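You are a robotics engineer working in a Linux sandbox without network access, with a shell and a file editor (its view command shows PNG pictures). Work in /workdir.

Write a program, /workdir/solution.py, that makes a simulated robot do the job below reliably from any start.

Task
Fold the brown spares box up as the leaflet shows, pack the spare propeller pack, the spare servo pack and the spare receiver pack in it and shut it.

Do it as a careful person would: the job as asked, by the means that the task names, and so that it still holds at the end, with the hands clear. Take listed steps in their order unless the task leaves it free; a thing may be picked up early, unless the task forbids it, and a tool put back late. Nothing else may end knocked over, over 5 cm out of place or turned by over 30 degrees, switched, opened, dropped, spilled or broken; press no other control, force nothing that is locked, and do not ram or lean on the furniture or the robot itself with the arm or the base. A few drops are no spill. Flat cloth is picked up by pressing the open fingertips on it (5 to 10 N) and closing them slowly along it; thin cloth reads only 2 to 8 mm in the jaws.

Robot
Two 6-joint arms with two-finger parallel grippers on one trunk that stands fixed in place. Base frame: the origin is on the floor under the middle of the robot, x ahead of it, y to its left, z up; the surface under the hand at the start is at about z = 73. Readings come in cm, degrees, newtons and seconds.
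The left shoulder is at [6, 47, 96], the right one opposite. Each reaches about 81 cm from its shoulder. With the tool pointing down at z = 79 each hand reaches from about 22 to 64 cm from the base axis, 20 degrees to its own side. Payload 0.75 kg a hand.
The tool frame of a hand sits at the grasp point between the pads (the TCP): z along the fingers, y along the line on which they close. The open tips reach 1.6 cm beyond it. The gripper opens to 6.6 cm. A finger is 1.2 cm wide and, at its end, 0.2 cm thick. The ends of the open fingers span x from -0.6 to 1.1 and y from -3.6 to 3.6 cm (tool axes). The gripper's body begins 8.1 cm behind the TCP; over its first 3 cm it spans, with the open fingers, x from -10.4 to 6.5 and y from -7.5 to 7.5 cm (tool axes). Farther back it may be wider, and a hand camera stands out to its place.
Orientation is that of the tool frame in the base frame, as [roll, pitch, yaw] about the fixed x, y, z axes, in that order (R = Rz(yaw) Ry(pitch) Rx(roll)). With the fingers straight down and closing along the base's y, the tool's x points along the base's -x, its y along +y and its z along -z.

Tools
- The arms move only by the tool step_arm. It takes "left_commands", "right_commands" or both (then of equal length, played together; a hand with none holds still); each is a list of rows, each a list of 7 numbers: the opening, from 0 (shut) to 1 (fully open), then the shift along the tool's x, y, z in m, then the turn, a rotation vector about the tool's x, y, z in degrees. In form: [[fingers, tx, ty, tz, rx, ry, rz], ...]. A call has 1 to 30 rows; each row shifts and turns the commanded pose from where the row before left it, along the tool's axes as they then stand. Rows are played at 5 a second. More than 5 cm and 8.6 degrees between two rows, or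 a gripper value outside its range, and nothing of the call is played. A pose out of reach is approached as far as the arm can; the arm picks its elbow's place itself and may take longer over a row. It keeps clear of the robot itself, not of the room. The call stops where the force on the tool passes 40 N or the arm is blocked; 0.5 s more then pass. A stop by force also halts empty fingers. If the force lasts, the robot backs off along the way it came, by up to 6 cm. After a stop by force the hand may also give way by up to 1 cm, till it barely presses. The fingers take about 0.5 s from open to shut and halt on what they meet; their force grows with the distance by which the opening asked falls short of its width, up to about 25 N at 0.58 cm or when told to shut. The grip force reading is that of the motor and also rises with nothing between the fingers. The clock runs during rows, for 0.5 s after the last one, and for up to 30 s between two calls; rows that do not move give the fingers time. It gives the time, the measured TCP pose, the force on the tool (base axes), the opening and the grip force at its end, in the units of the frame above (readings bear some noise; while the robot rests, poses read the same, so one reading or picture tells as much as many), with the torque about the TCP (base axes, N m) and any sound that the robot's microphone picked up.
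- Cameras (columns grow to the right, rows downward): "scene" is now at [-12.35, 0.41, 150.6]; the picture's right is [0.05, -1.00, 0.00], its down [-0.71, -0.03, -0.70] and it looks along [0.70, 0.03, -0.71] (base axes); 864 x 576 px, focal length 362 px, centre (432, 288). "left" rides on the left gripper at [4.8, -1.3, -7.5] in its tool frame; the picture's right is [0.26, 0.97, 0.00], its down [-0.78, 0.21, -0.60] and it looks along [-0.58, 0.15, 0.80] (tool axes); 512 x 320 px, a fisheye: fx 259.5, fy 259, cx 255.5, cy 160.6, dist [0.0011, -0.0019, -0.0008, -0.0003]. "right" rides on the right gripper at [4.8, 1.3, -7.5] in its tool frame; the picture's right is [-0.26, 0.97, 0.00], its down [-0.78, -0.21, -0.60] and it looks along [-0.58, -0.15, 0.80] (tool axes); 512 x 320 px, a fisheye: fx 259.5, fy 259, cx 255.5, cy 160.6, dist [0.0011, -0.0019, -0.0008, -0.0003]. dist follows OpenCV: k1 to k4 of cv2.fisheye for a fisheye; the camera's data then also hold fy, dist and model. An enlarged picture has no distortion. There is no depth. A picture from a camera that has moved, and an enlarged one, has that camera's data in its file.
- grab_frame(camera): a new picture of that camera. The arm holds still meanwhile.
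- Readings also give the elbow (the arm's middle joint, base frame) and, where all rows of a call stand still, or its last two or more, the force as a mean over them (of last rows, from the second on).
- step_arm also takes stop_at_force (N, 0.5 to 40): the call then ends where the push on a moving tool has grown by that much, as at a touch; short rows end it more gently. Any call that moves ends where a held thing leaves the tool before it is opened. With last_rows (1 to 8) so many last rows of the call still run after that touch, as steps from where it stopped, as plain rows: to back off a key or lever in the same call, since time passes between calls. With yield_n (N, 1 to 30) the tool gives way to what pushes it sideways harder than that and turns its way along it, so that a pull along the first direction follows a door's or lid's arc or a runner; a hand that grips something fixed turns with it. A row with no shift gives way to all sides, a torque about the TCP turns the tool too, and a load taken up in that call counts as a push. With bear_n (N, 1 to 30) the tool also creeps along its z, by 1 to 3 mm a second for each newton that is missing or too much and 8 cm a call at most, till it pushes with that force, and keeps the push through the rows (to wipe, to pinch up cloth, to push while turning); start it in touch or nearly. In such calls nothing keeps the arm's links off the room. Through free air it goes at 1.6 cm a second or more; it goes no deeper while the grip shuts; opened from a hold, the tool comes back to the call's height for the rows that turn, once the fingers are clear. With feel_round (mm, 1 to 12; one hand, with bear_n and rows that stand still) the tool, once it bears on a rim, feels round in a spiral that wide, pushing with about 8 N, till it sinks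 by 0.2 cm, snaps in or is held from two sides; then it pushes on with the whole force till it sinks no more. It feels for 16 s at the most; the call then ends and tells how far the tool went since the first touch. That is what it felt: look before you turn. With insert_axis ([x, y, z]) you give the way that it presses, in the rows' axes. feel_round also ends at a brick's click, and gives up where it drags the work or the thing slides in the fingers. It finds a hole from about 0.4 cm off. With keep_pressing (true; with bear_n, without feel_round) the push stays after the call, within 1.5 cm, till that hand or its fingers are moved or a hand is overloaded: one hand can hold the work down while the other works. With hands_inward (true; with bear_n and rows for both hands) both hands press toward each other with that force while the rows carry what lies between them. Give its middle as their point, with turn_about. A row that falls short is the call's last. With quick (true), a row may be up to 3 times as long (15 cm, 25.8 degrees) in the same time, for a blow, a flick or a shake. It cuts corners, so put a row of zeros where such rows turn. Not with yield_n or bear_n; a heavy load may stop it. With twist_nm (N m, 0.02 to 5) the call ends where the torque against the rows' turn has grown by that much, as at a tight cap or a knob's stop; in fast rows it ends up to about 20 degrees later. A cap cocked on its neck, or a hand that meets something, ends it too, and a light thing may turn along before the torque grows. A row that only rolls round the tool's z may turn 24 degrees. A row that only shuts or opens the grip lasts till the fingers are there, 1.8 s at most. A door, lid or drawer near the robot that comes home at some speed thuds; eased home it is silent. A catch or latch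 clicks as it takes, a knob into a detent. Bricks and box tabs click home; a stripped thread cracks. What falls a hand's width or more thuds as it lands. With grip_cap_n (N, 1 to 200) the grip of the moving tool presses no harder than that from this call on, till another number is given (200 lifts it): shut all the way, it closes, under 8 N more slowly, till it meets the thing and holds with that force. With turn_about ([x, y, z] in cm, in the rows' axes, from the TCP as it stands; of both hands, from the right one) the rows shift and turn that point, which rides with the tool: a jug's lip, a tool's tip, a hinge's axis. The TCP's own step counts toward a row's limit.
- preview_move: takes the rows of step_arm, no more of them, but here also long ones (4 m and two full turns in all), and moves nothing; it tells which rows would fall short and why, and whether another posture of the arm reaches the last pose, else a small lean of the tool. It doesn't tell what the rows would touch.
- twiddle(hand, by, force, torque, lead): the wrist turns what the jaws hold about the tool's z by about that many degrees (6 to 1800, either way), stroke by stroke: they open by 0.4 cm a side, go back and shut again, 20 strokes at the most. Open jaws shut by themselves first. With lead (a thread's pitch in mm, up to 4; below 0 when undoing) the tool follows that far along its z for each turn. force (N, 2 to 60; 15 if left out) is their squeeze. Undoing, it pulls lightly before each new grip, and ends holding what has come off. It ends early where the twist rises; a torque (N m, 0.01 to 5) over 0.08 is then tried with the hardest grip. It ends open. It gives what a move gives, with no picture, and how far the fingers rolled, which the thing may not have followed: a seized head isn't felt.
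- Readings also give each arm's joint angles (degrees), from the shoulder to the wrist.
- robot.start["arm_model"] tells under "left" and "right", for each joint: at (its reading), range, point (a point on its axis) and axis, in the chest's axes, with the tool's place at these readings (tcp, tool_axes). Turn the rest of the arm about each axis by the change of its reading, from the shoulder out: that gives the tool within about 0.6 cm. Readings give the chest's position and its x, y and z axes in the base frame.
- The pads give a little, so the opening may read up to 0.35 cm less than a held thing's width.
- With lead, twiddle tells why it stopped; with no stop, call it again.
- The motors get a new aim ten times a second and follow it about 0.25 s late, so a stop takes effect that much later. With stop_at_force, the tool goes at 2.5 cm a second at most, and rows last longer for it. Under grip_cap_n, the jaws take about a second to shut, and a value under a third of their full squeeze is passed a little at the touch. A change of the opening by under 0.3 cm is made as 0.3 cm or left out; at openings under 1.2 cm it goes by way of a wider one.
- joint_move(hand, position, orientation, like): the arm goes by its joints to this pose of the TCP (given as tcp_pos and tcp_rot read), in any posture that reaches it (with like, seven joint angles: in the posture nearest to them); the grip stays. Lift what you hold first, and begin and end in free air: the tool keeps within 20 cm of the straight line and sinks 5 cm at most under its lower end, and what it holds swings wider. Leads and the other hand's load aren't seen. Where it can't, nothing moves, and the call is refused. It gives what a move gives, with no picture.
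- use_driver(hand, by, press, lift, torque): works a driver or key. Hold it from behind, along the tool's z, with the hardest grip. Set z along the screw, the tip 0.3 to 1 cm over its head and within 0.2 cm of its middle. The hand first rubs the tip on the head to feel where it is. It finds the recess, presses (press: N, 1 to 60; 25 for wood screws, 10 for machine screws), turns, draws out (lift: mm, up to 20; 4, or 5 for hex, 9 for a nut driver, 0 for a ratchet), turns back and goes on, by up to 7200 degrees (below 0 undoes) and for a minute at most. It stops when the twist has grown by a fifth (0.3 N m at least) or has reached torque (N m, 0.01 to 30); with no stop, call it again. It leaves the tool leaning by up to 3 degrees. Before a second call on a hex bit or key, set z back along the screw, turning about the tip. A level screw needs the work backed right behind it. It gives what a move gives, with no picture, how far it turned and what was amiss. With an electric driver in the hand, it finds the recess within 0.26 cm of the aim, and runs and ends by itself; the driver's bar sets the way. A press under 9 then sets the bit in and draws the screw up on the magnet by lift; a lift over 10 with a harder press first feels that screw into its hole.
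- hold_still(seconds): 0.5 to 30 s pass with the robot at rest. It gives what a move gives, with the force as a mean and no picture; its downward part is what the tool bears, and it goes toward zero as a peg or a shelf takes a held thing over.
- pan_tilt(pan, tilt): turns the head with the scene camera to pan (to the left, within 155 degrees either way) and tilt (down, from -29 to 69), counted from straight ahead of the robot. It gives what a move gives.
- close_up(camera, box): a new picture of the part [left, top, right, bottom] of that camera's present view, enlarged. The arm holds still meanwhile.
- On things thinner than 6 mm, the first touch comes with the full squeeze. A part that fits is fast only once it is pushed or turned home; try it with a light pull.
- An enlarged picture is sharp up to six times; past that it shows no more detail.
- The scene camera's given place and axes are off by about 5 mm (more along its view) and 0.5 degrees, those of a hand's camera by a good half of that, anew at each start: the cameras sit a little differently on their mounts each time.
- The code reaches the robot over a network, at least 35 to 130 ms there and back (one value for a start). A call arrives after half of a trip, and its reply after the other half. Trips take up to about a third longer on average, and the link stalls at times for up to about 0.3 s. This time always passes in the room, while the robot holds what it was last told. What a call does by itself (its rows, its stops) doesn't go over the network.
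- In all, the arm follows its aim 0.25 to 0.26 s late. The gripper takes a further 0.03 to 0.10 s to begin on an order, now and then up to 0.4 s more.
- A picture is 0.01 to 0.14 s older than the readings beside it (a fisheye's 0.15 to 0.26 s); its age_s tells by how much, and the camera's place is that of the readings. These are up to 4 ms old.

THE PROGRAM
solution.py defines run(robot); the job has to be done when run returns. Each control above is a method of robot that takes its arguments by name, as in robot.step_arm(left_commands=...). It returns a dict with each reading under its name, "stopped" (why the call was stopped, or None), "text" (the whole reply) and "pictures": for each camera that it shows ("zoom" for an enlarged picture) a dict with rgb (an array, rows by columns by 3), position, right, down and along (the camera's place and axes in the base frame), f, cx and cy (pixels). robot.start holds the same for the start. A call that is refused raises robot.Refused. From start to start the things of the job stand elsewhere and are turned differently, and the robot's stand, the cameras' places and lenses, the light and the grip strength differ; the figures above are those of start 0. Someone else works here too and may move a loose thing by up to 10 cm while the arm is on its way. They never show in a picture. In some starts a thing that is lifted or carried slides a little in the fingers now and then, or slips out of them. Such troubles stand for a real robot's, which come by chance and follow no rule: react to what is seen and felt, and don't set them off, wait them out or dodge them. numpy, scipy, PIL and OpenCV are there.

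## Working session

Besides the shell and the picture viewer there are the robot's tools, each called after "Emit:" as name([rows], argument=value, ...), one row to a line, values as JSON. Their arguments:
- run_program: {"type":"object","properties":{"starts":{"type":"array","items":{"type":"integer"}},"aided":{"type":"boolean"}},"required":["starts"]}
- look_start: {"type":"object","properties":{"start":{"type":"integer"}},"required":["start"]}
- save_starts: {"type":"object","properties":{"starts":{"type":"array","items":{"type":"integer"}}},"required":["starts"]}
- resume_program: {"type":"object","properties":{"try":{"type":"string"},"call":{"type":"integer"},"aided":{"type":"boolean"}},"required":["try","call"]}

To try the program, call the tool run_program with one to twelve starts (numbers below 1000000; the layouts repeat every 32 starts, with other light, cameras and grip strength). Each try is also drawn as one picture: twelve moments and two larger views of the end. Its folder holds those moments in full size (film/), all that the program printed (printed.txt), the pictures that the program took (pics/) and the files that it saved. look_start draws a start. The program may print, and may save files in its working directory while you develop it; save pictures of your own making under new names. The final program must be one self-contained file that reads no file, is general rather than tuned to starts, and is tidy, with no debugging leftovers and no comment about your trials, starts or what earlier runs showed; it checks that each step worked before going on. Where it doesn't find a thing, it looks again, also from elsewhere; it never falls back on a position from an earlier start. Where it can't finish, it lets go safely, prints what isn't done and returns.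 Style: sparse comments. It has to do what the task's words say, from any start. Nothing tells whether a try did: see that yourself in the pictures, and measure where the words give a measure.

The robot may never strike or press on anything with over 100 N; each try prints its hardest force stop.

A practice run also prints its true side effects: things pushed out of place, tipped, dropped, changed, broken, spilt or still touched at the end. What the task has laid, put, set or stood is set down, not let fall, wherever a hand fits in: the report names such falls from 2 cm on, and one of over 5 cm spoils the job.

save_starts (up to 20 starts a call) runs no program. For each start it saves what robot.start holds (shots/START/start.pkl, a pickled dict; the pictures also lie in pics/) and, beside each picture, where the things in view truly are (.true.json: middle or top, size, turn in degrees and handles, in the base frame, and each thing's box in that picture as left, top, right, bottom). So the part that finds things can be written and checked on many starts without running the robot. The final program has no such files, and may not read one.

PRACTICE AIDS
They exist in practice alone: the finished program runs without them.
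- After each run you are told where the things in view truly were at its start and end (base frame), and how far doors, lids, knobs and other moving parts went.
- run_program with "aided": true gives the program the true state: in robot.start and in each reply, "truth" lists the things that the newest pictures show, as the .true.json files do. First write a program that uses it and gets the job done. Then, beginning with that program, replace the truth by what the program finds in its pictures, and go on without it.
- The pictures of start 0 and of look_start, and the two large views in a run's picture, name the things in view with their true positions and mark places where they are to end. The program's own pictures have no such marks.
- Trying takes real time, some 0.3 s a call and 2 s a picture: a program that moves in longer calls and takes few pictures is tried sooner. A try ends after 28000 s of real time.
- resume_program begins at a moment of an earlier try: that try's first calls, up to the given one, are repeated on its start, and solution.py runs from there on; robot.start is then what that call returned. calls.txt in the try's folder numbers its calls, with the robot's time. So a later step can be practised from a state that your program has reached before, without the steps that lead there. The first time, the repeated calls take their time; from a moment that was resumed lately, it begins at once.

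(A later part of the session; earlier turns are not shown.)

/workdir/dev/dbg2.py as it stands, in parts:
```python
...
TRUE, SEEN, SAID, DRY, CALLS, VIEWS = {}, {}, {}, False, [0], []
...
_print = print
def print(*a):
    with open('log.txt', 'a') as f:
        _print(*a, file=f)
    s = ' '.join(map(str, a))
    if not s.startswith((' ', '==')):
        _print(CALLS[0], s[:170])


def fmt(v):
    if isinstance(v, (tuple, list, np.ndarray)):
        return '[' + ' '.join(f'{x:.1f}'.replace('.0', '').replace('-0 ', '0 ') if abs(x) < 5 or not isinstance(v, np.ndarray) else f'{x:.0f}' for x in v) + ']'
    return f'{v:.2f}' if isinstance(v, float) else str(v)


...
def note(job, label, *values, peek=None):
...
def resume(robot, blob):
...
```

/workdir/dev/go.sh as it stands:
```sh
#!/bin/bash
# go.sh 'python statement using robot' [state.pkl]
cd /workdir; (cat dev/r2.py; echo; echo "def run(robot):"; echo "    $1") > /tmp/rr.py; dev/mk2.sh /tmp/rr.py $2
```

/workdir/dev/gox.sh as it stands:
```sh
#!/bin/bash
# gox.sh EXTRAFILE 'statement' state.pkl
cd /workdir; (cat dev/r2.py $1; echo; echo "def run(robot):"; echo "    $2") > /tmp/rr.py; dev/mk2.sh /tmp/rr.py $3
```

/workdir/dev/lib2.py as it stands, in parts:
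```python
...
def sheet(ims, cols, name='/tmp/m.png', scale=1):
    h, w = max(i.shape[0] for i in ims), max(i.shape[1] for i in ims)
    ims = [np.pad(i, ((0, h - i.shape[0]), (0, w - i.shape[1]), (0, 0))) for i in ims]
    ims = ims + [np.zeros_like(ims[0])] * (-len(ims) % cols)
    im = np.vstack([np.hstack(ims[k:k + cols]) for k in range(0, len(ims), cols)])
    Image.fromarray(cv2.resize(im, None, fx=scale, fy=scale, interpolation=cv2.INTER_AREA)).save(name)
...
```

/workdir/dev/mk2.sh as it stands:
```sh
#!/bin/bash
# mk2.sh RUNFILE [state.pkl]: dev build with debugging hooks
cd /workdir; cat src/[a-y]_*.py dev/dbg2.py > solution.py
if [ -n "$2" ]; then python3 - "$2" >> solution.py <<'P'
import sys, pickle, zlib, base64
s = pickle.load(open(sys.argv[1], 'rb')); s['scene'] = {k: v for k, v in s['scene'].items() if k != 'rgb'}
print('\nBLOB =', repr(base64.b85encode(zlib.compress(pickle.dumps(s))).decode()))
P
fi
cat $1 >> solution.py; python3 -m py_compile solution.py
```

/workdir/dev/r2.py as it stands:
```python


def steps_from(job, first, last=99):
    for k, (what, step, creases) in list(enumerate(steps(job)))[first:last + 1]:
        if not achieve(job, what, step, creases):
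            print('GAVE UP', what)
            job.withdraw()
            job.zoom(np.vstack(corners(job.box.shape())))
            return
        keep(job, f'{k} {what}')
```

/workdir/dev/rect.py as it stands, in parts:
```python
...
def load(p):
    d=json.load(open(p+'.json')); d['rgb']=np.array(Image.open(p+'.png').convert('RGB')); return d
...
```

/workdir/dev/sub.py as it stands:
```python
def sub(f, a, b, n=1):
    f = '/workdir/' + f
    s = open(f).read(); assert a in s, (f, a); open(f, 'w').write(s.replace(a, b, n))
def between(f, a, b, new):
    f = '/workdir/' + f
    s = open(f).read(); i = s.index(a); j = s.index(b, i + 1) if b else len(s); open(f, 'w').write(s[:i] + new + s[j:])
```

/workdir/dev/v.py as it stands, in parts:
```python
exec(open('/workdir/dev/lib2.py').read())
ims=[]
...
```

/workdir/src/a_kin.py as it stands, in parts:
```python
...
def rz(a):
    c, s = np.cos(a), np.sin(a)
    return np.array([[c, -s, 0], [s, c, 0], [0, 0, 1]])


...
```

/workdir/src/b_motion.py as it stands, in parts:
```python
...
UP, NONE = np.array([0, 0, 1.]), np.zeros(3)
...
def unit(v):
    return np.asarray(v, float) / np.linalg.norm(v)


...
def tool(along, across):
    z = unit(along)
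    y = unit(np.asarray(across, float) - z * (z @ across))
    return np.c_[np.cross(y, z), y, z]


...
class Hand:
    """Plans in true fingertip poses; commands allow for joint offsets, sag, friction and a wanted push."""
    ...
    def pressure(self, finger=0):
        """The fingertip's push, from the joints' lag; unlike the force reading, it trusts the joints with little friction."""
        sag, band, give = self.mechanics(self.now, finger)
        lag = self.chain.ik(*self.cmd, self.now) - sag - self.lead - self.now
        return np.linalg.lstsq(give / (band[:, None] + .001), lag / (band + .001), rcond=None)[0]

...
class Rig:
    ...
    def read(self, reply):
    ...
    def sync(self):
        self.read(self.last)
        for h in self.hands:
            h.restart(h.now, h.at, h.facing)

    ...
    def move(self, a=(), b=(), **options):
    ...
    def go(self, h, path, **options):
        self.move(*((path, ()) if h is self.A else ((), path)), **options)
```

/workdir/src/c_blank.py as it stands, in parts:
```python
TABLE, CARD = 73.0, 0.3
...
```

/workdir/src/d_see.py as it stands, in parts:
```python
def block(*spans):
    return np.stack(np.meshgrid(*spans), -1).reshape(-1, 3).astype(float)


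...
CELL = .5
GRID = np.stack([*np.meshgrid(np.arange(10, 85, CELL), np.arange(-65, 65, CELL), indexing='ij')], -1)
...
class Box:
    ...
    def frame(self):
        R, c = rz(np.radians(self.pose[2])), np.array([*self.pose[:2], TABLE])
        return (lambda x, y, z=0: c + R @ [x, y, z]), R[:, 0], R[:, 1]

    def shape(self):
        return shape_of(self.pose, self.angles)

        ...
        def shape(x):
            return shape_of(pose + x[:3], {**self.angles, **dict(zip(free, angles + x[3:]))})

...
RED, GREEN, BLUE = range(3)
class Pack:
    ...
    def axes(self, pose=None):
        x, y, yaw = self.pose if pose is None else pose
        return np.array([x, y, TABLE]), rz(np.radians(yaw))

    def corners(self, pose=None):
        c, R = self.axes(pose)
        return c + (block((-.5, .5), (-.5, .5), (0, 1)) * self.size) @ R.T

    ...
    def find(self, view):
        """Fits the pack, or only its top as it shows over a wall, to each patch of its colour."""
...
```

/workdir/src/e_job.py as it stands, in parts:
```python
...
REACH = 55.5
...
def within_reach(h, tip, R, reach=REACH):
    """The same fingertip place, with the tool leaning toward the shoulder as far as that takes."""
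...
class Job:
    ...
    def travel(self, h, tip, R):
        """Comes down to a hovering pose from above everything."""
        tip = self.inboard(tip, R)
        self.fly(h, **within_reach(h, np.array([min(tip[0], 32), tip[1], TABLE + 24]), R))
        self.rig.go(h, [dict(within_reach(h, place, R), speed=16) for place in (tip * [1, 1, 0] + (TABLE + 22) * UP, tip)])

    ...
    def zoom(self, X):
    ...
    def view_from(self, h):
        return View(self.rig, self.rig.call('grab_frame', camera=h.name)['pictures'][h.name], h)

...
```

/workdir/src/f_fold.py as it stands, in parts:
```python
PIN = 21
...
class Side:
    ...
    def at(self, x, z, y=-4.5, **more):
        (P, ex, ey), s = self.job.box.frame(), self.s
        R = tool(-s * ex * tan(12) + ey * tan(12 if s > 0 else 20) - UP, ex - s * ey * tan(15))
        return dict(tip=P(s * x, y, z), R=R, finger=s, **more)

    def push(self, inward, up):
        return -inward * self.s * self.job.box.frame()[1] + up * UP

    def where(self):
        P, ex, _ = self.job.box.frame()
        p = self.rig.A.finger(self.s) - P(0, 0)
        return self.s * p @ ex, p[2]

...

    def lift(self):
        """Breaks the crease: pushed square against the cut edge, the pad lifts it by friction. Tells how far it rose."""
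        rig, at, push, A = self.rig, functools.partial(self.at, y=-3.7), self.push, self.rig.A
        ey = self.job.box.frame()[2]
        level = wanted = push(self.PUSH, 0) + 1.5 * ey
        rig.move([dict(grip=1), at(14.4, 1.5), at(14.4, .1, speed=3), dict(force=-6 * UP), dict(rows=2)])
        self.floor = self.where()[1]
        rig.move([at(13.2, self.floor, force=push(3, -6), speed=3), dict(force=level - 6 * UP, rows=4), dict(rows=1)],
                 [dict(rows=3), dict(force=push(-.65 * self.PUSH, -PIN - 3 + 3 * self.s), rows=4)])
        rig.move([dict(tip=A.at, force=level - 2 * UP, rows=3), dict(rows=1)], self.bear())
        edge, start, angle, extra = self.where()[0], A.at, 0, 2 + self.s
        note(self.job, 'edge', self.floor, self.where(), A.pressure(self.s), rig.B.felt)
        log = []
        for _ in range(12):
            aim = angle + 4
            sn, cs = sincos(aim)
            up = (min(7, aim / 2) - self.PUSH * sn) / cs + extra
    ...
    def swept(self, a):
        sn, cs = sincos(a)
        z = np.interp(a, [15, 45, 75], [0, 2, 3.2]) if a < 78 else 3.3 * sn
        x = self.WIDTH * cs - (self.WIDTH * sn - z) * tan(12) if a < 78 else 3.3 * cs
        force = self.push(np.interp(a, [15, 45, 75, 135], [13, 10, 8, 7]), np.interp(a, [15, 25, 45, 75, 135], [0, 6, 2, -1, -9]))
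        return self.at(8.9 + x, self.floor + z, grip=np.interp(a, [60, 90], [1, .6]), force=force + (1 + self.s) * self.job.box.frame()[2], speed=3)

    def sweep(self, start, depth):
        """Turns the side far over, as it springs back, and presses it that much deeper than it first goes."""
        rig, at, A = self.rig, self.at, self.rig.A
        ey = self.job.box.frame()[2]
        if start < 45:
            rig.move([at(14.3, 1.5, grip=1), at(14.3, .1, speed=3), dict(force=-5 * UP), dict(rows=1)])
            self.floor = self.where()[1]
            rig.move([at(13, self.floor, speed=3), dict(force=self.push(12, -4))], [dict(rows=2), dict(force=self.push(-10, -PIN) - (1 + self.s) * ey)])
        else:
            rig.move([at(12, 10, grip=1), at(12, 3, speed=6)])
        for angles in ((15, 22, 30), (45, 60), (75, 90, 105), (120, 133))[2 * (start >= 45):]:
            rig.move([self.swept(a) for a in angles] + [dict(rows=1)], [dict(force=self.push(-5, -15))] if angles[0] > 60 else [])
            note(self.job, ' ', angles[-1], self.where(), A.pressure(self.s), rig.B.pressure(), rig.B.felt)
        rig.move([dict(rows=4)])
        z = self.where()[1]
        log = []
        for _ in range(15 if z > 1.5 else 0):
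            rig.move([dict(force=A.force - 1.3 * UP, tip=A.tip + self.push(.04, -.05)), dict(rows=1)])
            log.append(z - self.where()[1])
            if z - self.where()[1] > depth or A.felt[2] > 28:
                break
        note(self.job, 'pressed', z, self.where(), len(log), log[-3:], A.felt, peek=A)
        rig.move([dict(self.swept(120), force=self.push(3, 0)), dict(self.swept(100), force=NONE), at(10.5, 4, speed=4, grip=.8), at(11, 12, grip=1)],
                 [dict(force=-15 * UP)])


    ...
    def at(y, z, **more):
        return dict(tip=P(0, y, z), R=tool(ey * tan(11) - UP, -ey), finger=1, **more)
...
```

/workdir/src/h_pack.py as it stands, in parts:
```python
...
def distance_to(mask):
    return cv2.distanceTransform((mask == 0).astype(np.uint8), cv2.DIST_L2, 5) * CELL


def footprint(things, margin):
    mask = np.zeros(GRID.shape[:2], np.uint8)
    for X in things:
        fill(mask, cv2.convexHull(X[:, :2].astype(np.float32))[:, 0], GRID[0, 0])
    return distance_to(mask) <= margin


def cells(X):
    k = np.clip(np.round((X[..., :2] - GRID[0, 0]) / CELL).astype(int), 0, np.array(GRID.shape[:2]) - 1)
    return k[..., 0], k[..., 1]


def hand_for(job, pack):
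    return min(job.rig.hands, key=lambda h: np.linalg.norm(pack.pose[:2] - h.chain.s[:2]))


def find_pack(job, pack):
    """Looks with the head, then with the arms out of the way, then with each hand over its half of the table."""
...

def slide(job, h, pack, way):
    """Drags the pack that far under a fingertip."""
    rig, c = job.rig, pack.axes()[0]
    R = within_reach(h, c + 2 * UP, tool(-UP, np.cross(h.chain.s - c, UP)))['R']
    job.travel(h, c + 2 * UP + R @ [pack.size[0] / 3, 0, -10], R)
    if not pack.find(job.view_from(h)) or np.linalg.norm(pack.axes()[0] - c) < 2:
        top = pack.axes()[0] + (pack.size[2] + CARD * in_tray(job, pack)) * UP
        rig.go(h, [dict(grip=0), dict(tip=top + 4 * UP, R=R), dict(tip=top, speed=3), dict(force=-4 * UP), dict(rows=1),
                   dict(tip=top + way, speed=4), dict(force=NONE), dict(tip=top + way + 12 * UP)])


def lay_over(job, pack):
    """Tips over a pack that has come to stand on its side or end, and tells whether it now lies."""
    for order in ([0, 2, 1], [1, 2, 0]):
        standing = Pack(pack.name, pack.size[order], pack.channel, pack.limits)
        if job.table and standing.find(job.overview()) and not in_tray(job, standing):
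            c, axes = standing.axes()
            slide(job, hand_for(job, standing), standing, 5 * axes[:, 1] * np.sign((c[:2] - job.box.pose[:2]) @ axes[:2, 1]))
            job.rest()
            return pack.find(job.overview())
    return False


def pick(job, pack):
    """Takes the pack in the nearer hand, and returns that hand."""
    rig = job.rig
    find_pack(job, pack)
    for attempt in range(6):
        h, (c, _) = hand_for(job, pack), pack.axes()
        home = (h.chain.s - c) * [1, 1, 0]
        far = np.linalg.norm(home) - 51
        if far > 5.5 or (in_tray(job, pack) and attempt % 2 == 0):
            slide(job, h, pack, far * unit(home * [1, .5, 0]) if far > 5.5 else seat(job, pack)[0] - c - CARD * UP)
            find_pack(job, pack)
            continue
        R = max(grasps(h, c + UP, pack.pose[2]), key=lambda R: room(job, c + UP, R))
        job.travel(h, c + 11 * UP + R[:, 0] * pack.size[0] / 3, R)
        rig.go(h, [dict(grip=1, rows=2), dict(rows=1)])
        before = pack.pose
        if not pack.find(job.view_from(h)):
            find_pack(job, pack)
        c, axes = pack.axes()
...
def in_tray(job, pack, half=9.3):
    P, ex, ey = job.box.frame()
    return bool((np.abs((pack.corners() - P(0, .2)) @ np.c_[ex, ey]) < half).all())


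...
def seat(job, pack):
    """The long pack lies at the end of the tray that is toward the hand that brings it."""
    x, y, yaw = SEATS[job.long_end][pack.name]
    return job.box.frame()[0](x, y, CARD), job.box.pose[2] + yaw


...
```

Emit:
resume_program(try="099_start150", call=122, aided=true)

```text
start 150: the program ran to its end; ended at 175 s after 14 calls; force stops 0; side effects: spares box is still touched; spares box right side is still touched; picture: runs/106_start150/film.png
truly, at the start (base frame, cm): brown spares box middle [48.0, 0.5, 73.1], turned -173.0 degrees; spare propeller pack middle [38.5, -38.8, 73.9], turned 112.0 degrees; brown spares box inside top [48.1, 0.3, 73.3], turned -173.0 degrees; spare servo pack middle [33.7, 28.1, 74.0], turned 169.0 degrees; spare receiver pack middle [66.0, 23.9, 74.0], turned 19.0 degrees; brown spares box right lid wing middle [40.9, -23.4, 73.1], turned to 0.0 degrees (shut 90.0, open 0.0); brown spares box right back ear middle [38.5, -12.2, 73.1], turned to 0.0 degrees (shut 90.0, open 0.0); brown spares box lid middle [50.8, -21.9, 73.1], turned to 0.0 degrees (shut 90.0, open 0.0); brown spares box back wall middle [49.4, -11.0, 73.1], turned to -0.0 degrees (shut 90.0, open 0.0); brown spares box lid flap middle [52.1, -32.4, 73.1], turned to 0.0 degrees (shut 90.0, open 0.0); brown spares box right front ear middle [35.7, 10.8, 73.1], turned to -0.0 degrees (shut 90.0, open 0.0); brown spares box left lid wing middle [60.8, -21.0, 73.1], turned to 0.0 degrees (shut 90.0, open 0.0); brown spares box right side middle [37.1, -0.9, 73.1], turned to 0.0 degrees (shut 90.0, open 0.0); brown spares box left back ear middle [60.4, -9.6, 73.1], turned to 0.0 degrees (shut 90.0,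 open 0.0); brown spares box wall top middle [46.3, 14.6, 73.1], turned to -0.0 degrees (shut 90.0, open 0.0); brown spares box front wall middle [46.6, 11.9, 73.1], turned to -0.0 degrees (shut 90.0, open 0.0)
truly, at the end (base frame, cm): brown spares box middle [43.9, 5.8, 73.1], turned -178.0 degrees; spare propeller pack middle [38.9, -42.1, 73.9], turned -180.0 degrees; brown spares box inside top [43.9, 5.6, 73.3], turned -178.0 degrees; spare servo pack middle [33.5, 31.0, 74.0], turned -180.0 degrees; spare receiver pack middle [66.0, 23.9, 74.0], turned 19.0 degrees; brown spares box right side middle [32.9, 5.5, 73.2], turned to 0.2 degrees (shut 90.0, open 0.0); brown spares box right front ear middle [32.6, 17.2, 73.2], turned to 0.0 degrees (shut 90.0, open 0.0); brown spares box back wall middle [44.2, -5.8, 73.1], turned to 0.1 degrees (shut 90.0, open 0.0); brown spares box left side middle [54.9, 6.1, 73.2], turned to 0.3 degrees (shut 90.0, open 0.0); brown spares box front wall middle [43.6, 17.3, 73.2], turned to 0.1 degrees (shut 90.0, open 0.0); brown spares box wall top middle [43.5, 20.0, 73.2], turned to 0.0 degrees (shut 90.0, open 0.0); brown spares box right back ear middle [33.2, -6.0, 73.2], turned to 0.3 degrees (shut 90.0, open 0.0); brown spares box left back ear middle [55.2, -5.4, 73.2], turned to 0.4 degrees (shut 90.0, open 0.0); brown spares box inner wall middle [43.5, 22.6, 73.2], turned to -0.0 degrees (shut 90.0, open 0.0); brown spares box left front ear middle [54.6, 17.8, 73.2], turned to 0.1 degrees (shut 90.0, open 0.0); brown spares box lid middle [44.5, -16.8, 73.2], turned to -0.1 degrees (shut 90.0, open 0.0)
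truly, parts that move: brown spares box right lid wing turns from 90 (shut) to 0 (open) degrees: 0 at the start, 0 to 0.4 on the way, 0.4 at the end; brown spares box right back ear turns from 90 (shut) to 0 (open) degrees: 0 at the start, 0 to 0.3 on the way, 0.3 at the end; brown spares box lid turns from 90 (shut) to 0 (open) degrees: 0 at the start, -0.1 to 0 on the way, -0.1 at the end; brown spares box back wall turns from 90 (shut) to 0 (open) degrees: -0 at the start, -0 to 0.1 on the way, 0.1 at the end; brown spares box lid flap turns from 90 (shut) to 0 (open) degrees: 0 at the start, 0 to 0 on the way, 0 at the end; brown spares box right front ear turns from 90 (shut) to 0 (open) degrees: -0 at the start, -0 to -0 on the way, 0 at the end; brown spares box left lid wing turns from 90 (shut) to 0 (open) degrees: 0 at the start, 0 to 0.6 on the way, 0.6 at the end; brown spares box right side turns from 90 (shut) to 0 (open) degrees: 0 at the start, 0 to 0.2 on the way, 0.2 at the end
start A [29.99, 8.8, 73.12] [-2.3 6 11] B [43.66, 6.27, 73.79] [-6 -8 26] [0 0 0 0 0 0] [  44.1    5.7 -178. ] 0.2
edge A [30.92, 9.18, 73.11] [-4.9 -4.7 2.9] B [43.77, 6.24, 73.79] [-4.6 -5 24] [-2 2 -4 -1 4 -1] [  43.9    5.7 -178. ] 0.2
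0.25 A [30.95, 9.21, 73.1] [-7 -6 2.1] B [43.79, 6.26, 73.79] [0.1 -7 27] [-1.5 2 -6 -3.5 4.9 2.6] [  43.9    5.7 -178. ] 0.2
0.5 A [30.97, 9.25, 73.11] [-10 -3.7 1] B [43.82, 6.28, 73.82] [4 -3 24] [-1.5 3 -6 -2.5 4.9 1.6] [  43.9    5.7 -178. ] 0.2
0.75 A [31.0, 9.32, 73.09] [-13 -1.7 0.5] B [43.85, 6.31, 73.81] [1.6 -9 26] [-1.5 4 -9 -3.5 6 2.6] [  43.9    5.8 -178. ] 0.2
1 A [31.01, 9.37, 73.08] [-16 -1.8 2] B [43.87, 6.33, 73.82] [10 -1.9 24] [-2.5 4 -8 0.5 6 -0.4] [  43.9    5.8 -178. ] 0.2
1 A [31.02, 9.37, 73.08] [-17 -2.2 2.3] B [43.87, 6.33, 73.82] [11 -2.5 24] [-2.5 4 -8 1.5 6 -1.4] [  43.9    5.8 -178. ] 0.2
```

```bash
cd /workdir; cp -r src bak/src_099
python3 - <<'E'
exec(open('/workdir/dev/sub.py').read())
f='/workdir/src/f_fold.py'
sub(f,'''    def lift(self):
''','''    def touch_down(self, y):
        """Returns the waypoint that slides the fingertip on to the edge: slantwise, where a move away from the shoulder would jam it."""
        skew = .35 * (1 + self.s)
        self.rig.move([dict(grip=1), self.at(14.4, 1.5, y + skew), self.at(14.4, .1, y + skew, speed=3), dict(force=-6 * UP), dict(rows=2)])
        self.floor = self.where()[1]
        return self.at(13.2, self.floor, y, force=self.push(3 + skew, skew - 6) - 4 * skew * self.job.box.frame()[2], speed=3)

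    def lift(self):
''')
sub(f,'''        rig.move([dict(grip=1), at(14.4, 1.5), at(14.4, .1, speed=3), dict(force=-6 * UP), dict(rows=2)])
        self.floor = self.where()[1]
        rig.move([at(13.2, self.floor, force=push(3, -6), speed=3), dict(force=level - 6 * UP, rows=4), dict(rows=1)],
''','''        rig.move([self.touch_down(-3.7), dict(force=level - 6 * UP, rows=4), dict(rows=1)],
''')
between(f,'''            rig.move([at(14.3, 1.5, grip=1)''','''        rig.move([dict(rows=4)])
''','''            rig.move([self.touch_down(-4.5), at(13, self.floor, force=self.push(12, -4))], [dict(rows=2), dict(force=self.push(-10, -PIN) - (1 + self.s) * ey)])
            for angles in ((15, 22, 30), (45, 60)):
                rig.move([self.swept(a) for a in angles] + [dict(rows=1)])
                note(self.job, ' ', angles[-1], self.where(), A.pressure(self.s), rig.B.pressure(), rig.B.felt)
            for _ in range(3):
                if self.where()[0] > 12:
                    rig.move([dict(force=A.force + 3 * UP), dict(rows=1)])
                    note(self.job, '  nudge', self.where(), A.pressure(self.s), rig.B.pressure(), rig.B.felt)
        else:
            rig.move([at(12, 10, grip=1), at(12, 3, speed=6)])
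        for angles in ((75, 90, 105), (120, 133)):
            rig.move([self.swept(a) for a in angles] + [dict(rows=1)], [dict(force=self.push(-5, -15))])
            note(self.job, ' ', angles[-1], self.where(), A.pressure(self.s), rig.B.pressure(), rig.B.felt)
''')
E
sed -n '/def touch_down/,/^def fold_side/p' src/f_fold.py; cat dev/sub.py
cat > dev/x_far.py <<'E'


def far_probe(robot, blob):
    job = resume(robot, blob)
    rig, pack = job.rig, job.packs[1]
    rig.sync()
    h = rig.A
    find_pack(job, pack)
    c = pack.axes()[0]
    R = within_reach(h, c + 2 * UP, tool(-UP, np.cross(h.chain.s - c, UP)))['R']
    job.travel(h, c + 2 * UP + R @ [pack.size[0] / 3, 0, -10], R)
    pack.find(job.view_from(h))
    top = pack.axes()[0] + 2 * UP

    def say(label):
        job.zoom(pack.corners() + block((-3, 3), (-3, 3), [0]).repeat(2, 0))
        job.view_from(h)
        _print(label, fmt(top - [64, 8, 73]), fmt(h.at - top), fmt(h.felt), fmt(h.pressure()), TRUE['spare servo pack']['centre'])
    rig.go(h, [dict(grip=0), dict(tip=top + 4 * UP, R=R), dict(tip=top, speed=3), dict(rows=1)])
    say('top')
    for f in (4, 8):
        rig.go(h, [dict(force=-f * UP), dict(rows=1)])
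        say(f)
    for d in (2, 4):
        rig.go(h, [dict(tip=top + d * unit([-3, 1, 0]), speed=4), dict(rows=1)])
        say(f'd{d}')
E
dev/gox.sh dev/x_far.py 'far_probe(robot, BLOB)' runs/100_start184/state_418.pkl
```

```text
def sub(f, a, b, n=1):
    f = '/workdir/' + f
    s = open(f).read(); assert a in s, (f, a); open(f, 'w').write(s.replace(a, b, n))
def between(f, a, b, new):
    f = '/workdir/' + f
    s = open(f).read(); i = s.index(a); j = s.index(b, i + 1) if b else len(s); open(f, 'w').write(s[:i] + new + s[j:])Traceback (most recent call last):
  File "<stdin>", line 3, in <module>
  File "<string>", line 3, in sub
FileNotFoundError: [Errno 2] No such file or directory: '/workdir//workdir/src/f_fold.py'
```

Emit:
resume_program(try="099_start184", call=432, aided=true)

```text
start 184: the program ran to its end; ended at 833 s after 19 calls; force stops 0; side effects: none; picture: runs/107_start184/film.png
truly, at the start (base frame, cm): brown spares box middle [43.5, -2.0, 73.1], turned 179.0 degrees; spare propeller pack middle [38.3, -45.8, 73.9], turned 17.0 degrees; brown spares box inside top [43.5, -2.2, 73.3], turned 179.0 degrees; spare servo pack middle [65.1, 17.8, 74.0], turned 20.0 degrees; spare receiver pack middle [51.2, 23.7, 74.0], turned -116.0 degrees; brown spares box right front ear middle [32.6, 9.8, 73.1], turned to -0.0 degrees (shut 90.0, open 0.0); brown spares box front wall middle [43.6, 9.5, 73.1], turned to -0.0 degrees (shut 90.0, open 0.0); brown spares box wall top middle [43.7, 12.2, 73.1], turned to -0.0 degrees (shut 90.0, open 0.0); brown spares box right back ear middle [32.4, -13.4, 73.1], turned to 0.0 degrees (shut 90.0, open 0.0); brown spares box inner wall middle [43.7, 14.8, 73.1], turned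 to 0.0 degrees (shut 90.0, open 0.0); brown spares box right side middle [32.5, -1.9, 73.1], turned to 0.0 degrees (shut 90.0, open 0.0); brown spares box back wall middle [43.3, -13.6, 73.1], turned to -0.0 degrees (shut 90.0, open 0.0); brown spares box right lid wing middle [33.2, -24.8, 73.1], turned to 0.0 degrees (shut 90.0, open 0.0); brown spares box lid middle [43.2, -24.6, 73.1], turned to 0.0 degrees (shut 90.0, open 0.0); brown spares box left front ear middle [54.6, 9.6, 73.1], turned to -0.0 degrees (shut 90.0, open 0.0); brown spares box left back ear middle [54.3, -13.6, 73.1], turned to 0.0 degrees (shut 90.0, open 0.0)
truly, at the end (base frame, cm): brown spares box middle [37.2, 3.5, 73.1], turned 174.0 degrees; spare propeller pack middle [35.7, -1.2, 74.2], turned 174.0 degrees; brown spares box inside top [37.2, 3.3, 73.3], turned 174.0 degrees; spare servo pack middle [64.8, 8.0, 74.0], turned 9.0 degrees; spare receiver pack middle [56.6, 27.2, 74.0], turned -179.0 degrees; brown spares box left side middle [45.8, 2.6, 75.5], turned to 90.9 degrees (shut 90.0, open 0.0); brown spares box front wall middle [38.2, 12.6, 75.5], turned to 89.4 degrees (shut 90.0, open 0.0); brown spares box inner wall middle [38.1, 11.9, 75.6], turned to 97.3 degrees (shut 90.0, open 0.0); brown spares box wall top middle [38.2, 12.3, 77.9], turned to 81.8 degrees (shut 90.0, open 0.0); brown spares box left back ear middle [42.2, -5.9, 75.5], turned to 90.5 degrees (shut 90.0, open 0.0); brown spares box lid flap middle [34.2, -24.2, 86.9], turned to 53.2 degrees (shut 90.0, open 0.0); brown spares box back wall middle [36.0, -7.6, 74.4], turned to 31.7 degrees (shut 90.0, open 0.0); brown spares box right side middle [28.6, 4.5, 75.5], turned to 90.1 degrees (shut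 90.0, open 0.0); brown spares box left lid wing middle [43.1, -17.0, 82.0], turned to 92.2 degrees (shut 90.0, open 0.0); brown spares box right back ear middle [30.3, -4.6, 75.5], turned to 91.2 degrees (shut 90.0, open 0.0); brown spares box right lid wing middle [27.0, -15.2, 82.0], turned to 93.0 degrees (shut 90.0, open 0.0)
truly, parts that move: brown spares box right front ear turns from 90 (shut) to 0 (open) degrees: -0 at the start, -61.4 to 159.4 on the way, 89.6 at the end; brown spares box front wall turns from 90 (shut) to 0 (open) degrees: -0 at the start, -0 to 90.6 on the way, 89.4 at the end; brown spares box wall top turns from 90 (shut) to 0 (open) degrees: -0 at the start, -0 to 86.5 on the way, 81.8 at the end; brown spares box right back ear turns from 90 (shut) to 0 (open) degrees: 0 at the start, -61.4 to 159.4 on the way, 91.2 at the end; brown spares box inner wall turns from 90 (shut) to 0 (open) degrees: 0 at the start, -0.4 to 109.8 on the way, 97.3 at the end; brown spares box right side turns from 90 (shut) to 0 (open) degrees: 0 at the start, 0 to 156 on the way, 90.1 at the end; brown spares box back wall turns from 90 (shut) to 0 (open) degrees: -0 at the start, -0.2 to 33.4 on the way, 31.7 at the end; brown spares box right lid wing turns from 90 (shut) to 0 (open) degrees: 0 at the start, -0.5 to 155.3 on the way, 93 at the end
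top [0.6 -0.2 2] [0 -0.2 0.2] [-6 4.5 3.4] [1.6 -1 -0.9] [64.7, 8.0, 74.0]
4 [0.6 -0.2 2] [0.1 -0.3 0.2] [-4.8 0.4 7] [4.5 -2.3 -8] [64.7, 8.0, 74.0]
8 [0.6 -0.2 2] [0.2 -0.3 0.1] [-3.1 3.2 12] [1.1 -0.9 -10] [64.7, 8.0, 74.0]
d2 [0.6 -0.2 2] [-1.9 0.5 0.2] [6 -2.4 5] [1.3 -0.8 -9] [64.7, 8.0, 74.0]
d4 [0.6 -0.2 2] [-4.5 1.7 -1.8] [5 -6 -3.2] [1.9 -0.5 -1.4] [64.8, 8.0, 74.0]
```

```bash
cd /workdir
python3 - <<'E'
exec(open('/workdir/dev/sub.py').read())
f='src/f_fold.py'
sub(f,'''    def lift(self):
''','''    def touch_down(self, y):
        """Returns the waypoint that slides the fingertip on to the edge: slantwise, where a move away from the shoulder would jam it."""
        skew = .35 * (1 + self.s)
        self.rig.move([dict(grip=1), self.at(14.4, 1.5, y + skew), self.at(14.4, .1, y + skew, speed=3), dict(force=-6 * UP), dict(rows=2)])
        self.floor = self.where()[1]
        return self.at(13.2, self.floor, y, force=self.push(3 + skew, skew - 6) - 4 * skew * self.job.box.frame()[2], speed=3)

    def lift(self):
''')
sub(f,'''        rig.move([dict(grip=1), at(14.4, 1.5), at(14.4, .1, speed=3), dict(force=-6 * UP), dict(rows=2)])
        self.floor = self.where()[1]
        rig.move([at(13.2, self.floor, force=push(3, -6), speed=3), dict(force=level - 6 * UP, rows=4), dict(rows=1)],
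''','''        rig.move([self.touch_down(-3.7), dict(force=level - 6 * UP, rows=4), dict(rows=1)],
''')
between(f,'''            rig.move([at(14.3, 1.5, grip=1)''','''        rig.move([dict(rows=4)])
''','''            rig.move([self.touch_down(-4.5), at(13, self.floor, force=self.push(12, -4))], [dict(rows=2), dict(force=self.push(-10, -PIN) - (1 + self.s) * ey)])
            for angles in ((15, 22, 30), (45, 60)):
                rig.move([self.swept(a) for a in angles] + [dict(rows=1)])
                note(self.job, ' ', angles[-1], self.where(), A.pressure(self.s), rig.B.pressure(), rig.B.felt)
            for _ in range(3):
                if self.where()[0] > 12:
                    rig.move([dict(force=A.force + 3 * UP), dict(rows=1)])
                    note(self.job, '  nudge', self.where(), A.pressure(self.s), rig.B.pressure(), rig.B.felt)
        else:
            rig.move([at(12, 10, grip=1), at(12, 3, speed=6)])
        for angles in ((75, 90, 105), (120, 133)):
            rig.move([self.swept(a) for a in angles] + [dict(rows=1)], [dict(force=self.push(-5, -15))])
            note(self.job, ' ', angles[-1], self.where(), A.pressure(self.s), rig.B.pressure(), rig.B.felt)
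''')
f='src/h_pack.py'
between(f,'def slide(','def lay_over','''def way_in(job, h, pack):
    """The clearest straight way that brings the pack within the hand's reach."""
    c, shoulder = pack.axes()[0], h.chain.s * [1, 1, 0] + TABLE * UP
    taken = footprint([*corners(job.box.shape()), *(other.corners() for other in job.packs if other is not pack)], 0)
    clear = np.minimum(distance_to(taken | job.table.leaflet | ~job.table.top), pack.size[0] / 2 + 4)
    ways = [shoulder + 52 * rz(turn) @ unit(c - shoulder) - c for turn in np.linspace(-.3, .3, 13)]
    return max(ways, key=lambda way: clear[cells(c + np.outer(np.linspace(.4, 1, 8), way))].min() - np.linalg.norm(way) / 10)


def slide(job, h, pack, way):
    """Drags the pack that far under a fingertip, which only holds while the tool leans little."""
    c = pack.axes()[0]
    upright = tool(-UP, np.cross(h.chain.s - c, UP))
    R = within_reach(h, c + unit(way) + 2 * UP, upright, REACH + 4)['R']
    job.travel(h, c + 2 * UP + R @ [pack.size[0] / 3, 0, -10], R)
    if not pack.find(job.view_from(h)) or np.linalg.norm(pack.axes()[0] - c) < 2:
        top = pack.axes()[0] + (pack.size[2] + CARD * in_tray(job, pack)) * UP + unit(way) * pack.size[1] / 5
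        job.rig.go(h, [dict(grip=0), within_reach(h, top + 4 * UP, upright, REACH + 4), dict(within_reach(h, top, upright, REACH + 4), speed=3),
                       dict(force=-5 * UP), dict(rows=1), dict(within_reach(h, top + way, upright), speed=4), dict(force=NONE), dict(tip=top + way + 12 * UP)])


''')
sub(f,'''        home = (h.chain.s - c) * [1, 1, 0]
        far = np.linalg.norm(home) - 51
        if far > 5.5 or (in_tray(job, pack) and attempt % 2 == 0):
            slide(job, h, pack, far * unit(home * [1, .5, 0]) if far > 5.5 else seat(job, pack)[0] - c - CARD * UP)
''','''        far = np.linalg.norm((h.chain.s - c)[:2]) > REACH + 1
        if far or (in_tray(job, pack) and attempt % 2 == 0):
            slide(job, h, pack, way_in(job, h, pack) if far and not in_tray(job, pack) else seat(job, pack)[0] - c - CARD * UP)
''')
E
sed -n '/def touch_down/,/^def fold_side/p' src/f_fold.py | head -5; grep -n "GRID =" src/*.py; grep -n "CELL" src/d_see.py | head -3; grep -n "^def corners" -A4 src/c_blank.py; cat dev/lib2.py | head -50
```

```text
    def touch_down(self, y):
        """Returns the waypoint that slides the fingertip on to the edge: slantwise, where a move away from the shoulder would jam it."""
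        skew = .35 * (1 + self.s)
        self.rig.move([dict(grip=1), self.at(14.4, 1.5, y + skew), self.at(14.4, .1, y + skew, speed=3), dict(force=-6 * UP), dict(rows=2)])
        self.floor = self.where()[1]
src/d_see.py:132:GRID = np.stack([*np.meshgrid(np.arange(10, 85, CELL), np.arange(-65, 65, CELL), indexing='ij')], -1)
131:CELL = .5
132:GRID = np.stack([*np.meshgrid(np.arange(10, 85, CELL), np.arange(-65, 65, CELL), indexing='ij')], -1)
141:    return cv2.fillPoly(canvas, [np.round((xy[:, :2] - origin)[:, ::-1] / CELL * 8).astype(np.int32)], 1, shift=3)
62:def corners(shape):
63-    return [np.c_[outline, np.full(len(outline), CARD / 2)] @ R.T + t for outline, R, t in zip(OUTLINES, *shape)]
64-
65-
66-def inside(outline, xy):
import pickle, json, glob, sys, time
for f in sorted(glob.glob('/workdir/src/[a-d]_*.py')):
    exec(compile(open(f).read(), f, 'exec'))
from PIL import Image
np.set_printoptions(suppress=True, linewidth=170, precision=2)
def sheet(ims, cols, name='/tmp/m.png', scale=1):
    h, w = max(i.shape[0] for i in ims), max(i.shape[1] for i in ims)
    ims = [np.pad(i, ((0, h - i.shape[0]), (0, w - i.shape[1]), (0, 0))) for i in ims]
    ims = ims + [np.zeros_like(ims[0])] * (-len(ims) % cols)
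    im = np.vstack([np.hstack(ims[k:k + cols]) for k in range(0, len(ims), cols)])
    Image.fromarray(cv2.resize(im, None, fx=scale, fy=scale, interpolation=cv2.INTER_AREA)).save(name)
def draw(e):
    im = e.view.rgb.astype(np.uint8).copy()
    im[e.view.hidden > 0, 2] = 110
    for p, ok, d in zip(e.uv, e.seen, e.dashed):
        cv2.circle(im, tuple(np.round(p).astype(int).tolist()), 1, ((0, 255, 255) if d else (0, 255, 0)) if ok else (255, 0, 0), -1)
    return im
def truth_of(k):
    T = {}
    for c in ('left', 'right', 'scene'):
        T.update({x['name']: x for x in list(json.load(open(f'/workdir/shots/{k}/pics/000_{c}.true.json')).values())[1]})
    return T
def true_pose(T):
    b = T['brown spares box']
    return np.array([*b['centre'][:2], b['yaw'] % 360])
def looks(run):
    out = []
    with open(glob.glob(f'/workdir/runs/{run}*/looks.pkl')[0], 'rb') as f:
        while True:
            try: out.append(pickle.load(f))
            except EOFError: return out
def views_of(L):
    vs = []
    for v in L['views']:
        rig = Rig(None, v['reply'], L['flip'][1, 1] < 0)
        rig.head, rig.A.fix, rig.B.fix = L['fix']; rig.sync()
        vs.append(View(rig, v['picture'], v['hand'] and rig.hands[v['hand'] < 0]))
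    return vs
```

```bash
cd /workdir; cat > /tmp/t2.py <<'E'
exec(open('/workdir/dev/lib2.py').read().replace('[a-d]', '[a-y]'))
import types
ims=[]; mx=0
for run in ['100_start184','100_start150','100_start123','100_start111']:
    fs=sorted(glob.glob(f'/workdir/runs/{run}/state_*.pkl'),key=lambda f:int(f.split('_')[-1][:-4]))
    st=pickle.load(open(fs[13],'rb'))
    print(st['fix'][1][12:],st['fix'][2][12:],st['fix'][1][6:12],st['fix'][2][6:12])
    job=types.SimpleNamespace(box=Box(),table=types.SimpleNamespace(**st['table']),rig=types.SimpleNamespace(hands=[Hand(1,'l'),Hand(-1,'r')]))
    job.box.pose,job.box.angles=st['pose'],st['angles']
    job.packs=[Pack('propeller', (13.5, 4, 1.8), GREEN), Pack('servo', (6, 4.5, 2), RED), Pack('receiver', (7, 4.5, 2), BLUE)]
    for p,q in zip(job.packs,st['packs']): p.pose=q
    im=np.zeros(GRID.shape[:2]+(3,),np.uint8); im[job.table.top]=70; im[job.table.leaflet]=255
    im[footprint(corners(job.box.shape()),0)]=(160,120,60)
    for p in job.packs: im[footprint([p.corners()],0)]=np.eye(3)[p.channel]*255
    im=cv2.resize(im,None,fx=3,fy=3,interpolation=0)
    px=lambda X:tuple(((X[:2]-GRID[0,0])/CELL*3)[::-1].astype(int).tolist())
    for p in job.packs:
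        home=p.pose
        for d in [(0,0)]+[(9*np.cos(a),9*np.sin(a)) for a in np.arange(6)*1.05]:
            p.pose=home+[*d,0]; h=hand_for(job,p); c=p.axes()[0]
            if np.linalg.norm((h.chain.s-c)[:2])>56.5 and not job.table.leaflet[cells(c)] and job.table.top[cells(c)]:
                cv2.arrowedLine(im,px(c),px(c+way_in(job,h,p)),(255,255,0),1)
        p.pose=home
    ims.append(im[::-1,::-1])
sheet(ims,2,'/tmp/a.png')
E
python3 /tmp/t2.py
```

```text
[-0.1  -0.38  0.16] [0.2  0.34 0.09] [-1.8   0.56  0.01  5.86 -1.15  2.7 ] [-1.63 -0.2   0.5   2.64  1.13 -0.28]
[-0.07  0.    0.15] [ 0.15 -0.08 -0.22] [-0.06  0.45 -0.    0.96 -1.94  4.85] [-1.93 -0.53  0.34  4.87 -0.1  -3.52]
[ 0.03  0.18 -0.13] [ 0.04 -0.19 -0.01] [-0.01 -0.36  0.36 -0.51 -0.96 -0.37] [-0.28 -0.11 -0.14  1.95 -1.25 -0.53]
[0.02 0.17 0.07] [ 0.15 -0.21 -0.4 ] [-0.1   0.04 -0.11 -1.15 -0.76 -0.45] [ 0.73 -0.5  -0.03 -1.67  0.79  3.65]
```

View /tmp/a.png

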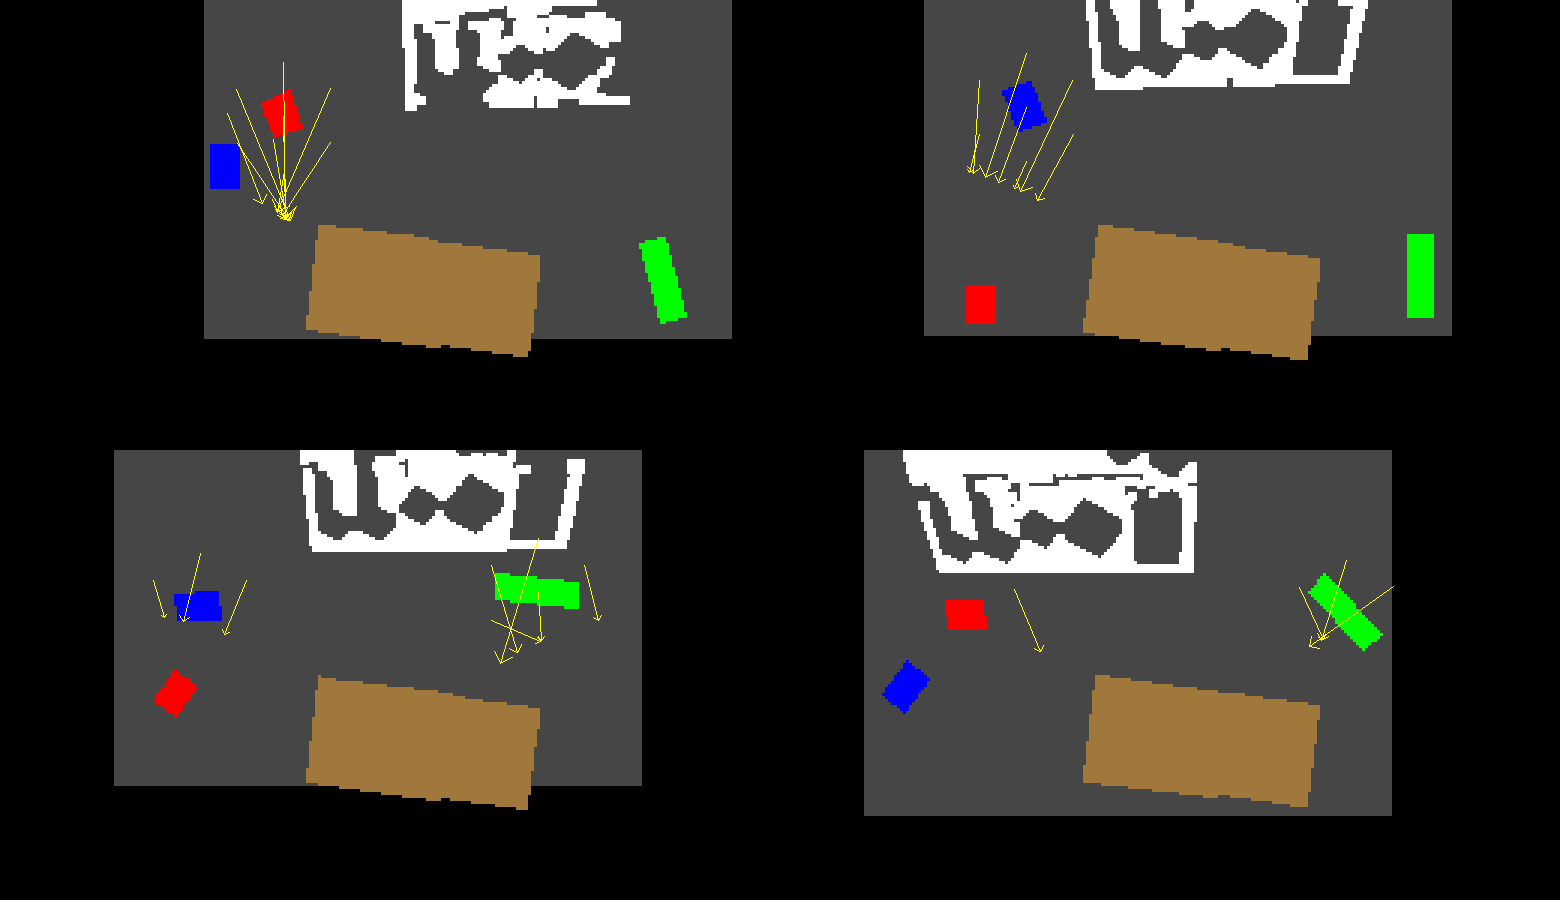

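```bash
cd /workdir; dev/go.sh 'job = resume(robot, BLOB); job.rig.sync(); job.box.pose = np.array([37.2, 3.5, 174.]); steps_from(job, 15)' runs/100_start184/state_418.pkl
```

```text
(no output)
```

Emit:
resume_program(try="099_start184", call=432, aided=true)

```text
start 184: the program ran to its end; ended at 1013 s after 117 calls; force stops 0; side effects: none; picture: runs/108_start184/film.png
truly, at the start (base frame, cm): brown spares box middle [43.5, -2.0, 73.1], turned 179.0 degrees; spare propeller pack middle [38.3, -45.8, 73.9], turned 17.0 degrees; brown spares box inside top [43.5, -2.2, 73.3], turned 179.0 degrees; spare servo pack middle [65.1, 17.8, 74.0], turned 20.0 degrees; spare receiver pack middle [51.2, 23.7, 74.0], turned -116.0 degrees; brown spares box right front ear middle [32.6, 9.8, 73.1], turned to -0.0 degrees (shut 90.0, open 0.0); brown spares box front wall middle [43.6, 9.5, 73.1], turned to -0.0 degrees (shut 90.0, open 0.0); brown spares box wall top middle [43.7, 12.2, 73.1], turned to -0.0 degrees (shut 90.0, open 0.0); brown spares box right back ear middle [32.4, -13.4, 73.1], turned to 0.0 degrees (shut 90.0, open 0.0); brown spares box inner wall middle [43.7, 14.8, 73.1], turned to 0.0 degrees (shut 90.0, open 0.0); brown spares box right side middle [32.5, -1.9, 73.1], turned to 0.0 degrees (shut 90.0, open 0.0); brown spares box back wall middle [43.3, -13.6, 73.1], turned to -0.0 degrees (shut 90.0, open 0.0); brown spares box right lid wing middle [33.2, -24.8, 73.1], turned to 0.0 degrees (shut 90.0, open 0.0); brown spares box lid middle [43.2, -24.6, 73.1], turned to 0.0 degrees (shut 90.0, open 0.0); brown spares box left front ear middle [54.6, 9.6, 73.1], turned to -0.0 degrees (shut 90.0, open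 0.0); brown spares box left back ear middle [54.3, -13.6, 73.1], turned to 0.0 degrees (shut 90.0, open 0.0)
truly, at the end (base frame, cm): brown spares box middle [37.3, 3.7, 73.1], turned 174.0 degrees; brown spares box inside top [37.3, 3.6, 73.3], turned 174.0 degrees; brown spares box wall top middle [38.3, 12.5, 77.9], turned to 81.8 degrees (shut 90.0, open 0.0); brown spares box front wall middle [38.3, 12.9, 75.5], turned to 89.5 degrees (shut 90.0, open 0.0); brown spares box inner wall middle [38.2, 12.2, 75.6], turned to 97.3 degrees (shut 90.0, open 0.0); brown spares box lid flap middle [38.2, 11.7, 75.3], turned to 85.0 degrees (shut 90.0, open 0.0)
truly, parts that move: brown spares box right front ear turns from 90 (shut) to 0 (open) degrees: -0 at the start, -0 to 89.6 on the way, 89.6 at the end; brown spares box front wall turns from 90 (shut) to 0 (open) degrees: -0 at the start, -0 to 89.5 on the way, 89.5 at the end; brown spares box wall top turns from 90 (shut) to 0 (open) degrees: -0 at the start, -0 to 81.8 on the way, 81.8 at the end; brown spares box right back ear turns from 90 (shut) to 0 (open) degrees: 0 at the start, 0 to 91.2 on the way, 89.4 at the end; brown spares box inner wall turns from 90 (shut) to 0 (open) degrees: 0 at the start, 0 to 97.3 on the way, 97.3 at the end; brown spares box right side turns from 90 (shut) to 0 (open) degrees: 0 at the start, 0 to 90.1 on the way, 90.1 at the end; brown spares box back wall turns from 90 (shut) to 0 (open) degrees: -0 at the start, -0 to 90.6 on the way, 87.5 at the end; brown spares box right lid wing turns from 90 (shut) to 0 (open) degrees: 0 at the start, 0 to 93 on the way, 92.6 at the end
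```

```bash
cd /workdir; cut -c1-170 runs/108_start184/log.txt | grep -v tuck
```

```text
 419 find servo head True true 64.7,8.0,10 z74.0 tilt0 e[0.4 -0.2 -1.1]
 426 find servo head True true 61.0,9.9,9 z74.0 tilt0 e[0.3 -0.1 -1.2]
 429 find servo hand True true 61.0,9.9,9 z74.0 tilt0 e[-1 0.7 -2.4]
 438 find servo head True true 60.1,10.8,13 z74.0 tilt0 e[0.4 -0.1 -1.7]
 444 find servo head True true 56.1,13.3,10 z74.0 tilt0 e[0.4 -0 -0.5]
 450 find servo head True true 50.2,16.7,5 z74.0 tilt0 e[0.3 -0 -2.4]
 458 grip servo 4.28 [-5 3.4 2] -0.10 [-0 0 -0.7 0] 
 461 look 37.2,3.5,173 e[0 0 -0.8] q0.92 rs=90 ls=91 lfe=90 fw=89 top=82(+6) iw=97(-6) rbe=91 lbe=90 bw=32 rw=93 lw=92 flap=53
 464 over -0.00 [-0.1 0.1 -0.5 0] 
 466 set 4.28 [-1.3 2.8 6] [-0.2 0.1 -0.1] 
 470 find servo head True true 33.9,7.1,84 z74.3 tilt0 e[0.3 0.1 -1.5]
== 15 pack the servo pack @470
 471 find receiver head True true 56.6,27.2,-179 z74.0 tilt0 e[0.6 -0 -0.9]
 480 grip receiver 4.32 [-2.9 1 2.4] -0.10 [-0.5 -0.1 -0.6 0] 
 486 over -0.20 [-0.3 -0.1 -0.4 0] 
 488 set 4.32 [-0.6 -0.7 5] [-0.1 0 -0] 
 493 find receiver head True true 40.6,6.1,-98 z74.3 tilt0 e[0.7 0 -2.6]
== 16 pack the receiver pack @493
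 495 find propeller head True true 35.7,-1.2,174 z74.2 tilt0 e[0.7 -0 0.1]
 508 look 37.2,3.6,173 e[0.1 -0 -0.7] q0.81 bw=91 lid=66
 508 opening 23.47 [-2.6 -4.7 2.4] 
 510 A on [-9.1 10.7] [-2.2 -1.4 -0.2] [-3.5 3.1 2.3] flap=59
 528 look 37.4,3.7,173 e[0.1 0 -0.7] q0.92 rfe=90 bw=87 lid=86 flap=90(-18)
 530 down [-0 -0.4 2.4] 4.33 lid=94 flap=85
 534 look 37.3,3.8,173 e[0 0.1 -0.6] q0.91 bw=88 lid=95(-3) flap=85(-7)
 535 find propeller head False true 35.8,-1.0,174 z74.2 tilt0 e[0 0 0]
 535 find servo head False true 34.1,7.3,84 z74.3 tilt0 e[0 0 0]
 535 find receiver head False true 40.8,6.3,-98 z74.3 tilt0 e[0 0 0]
== 17 shut the lid @535
```

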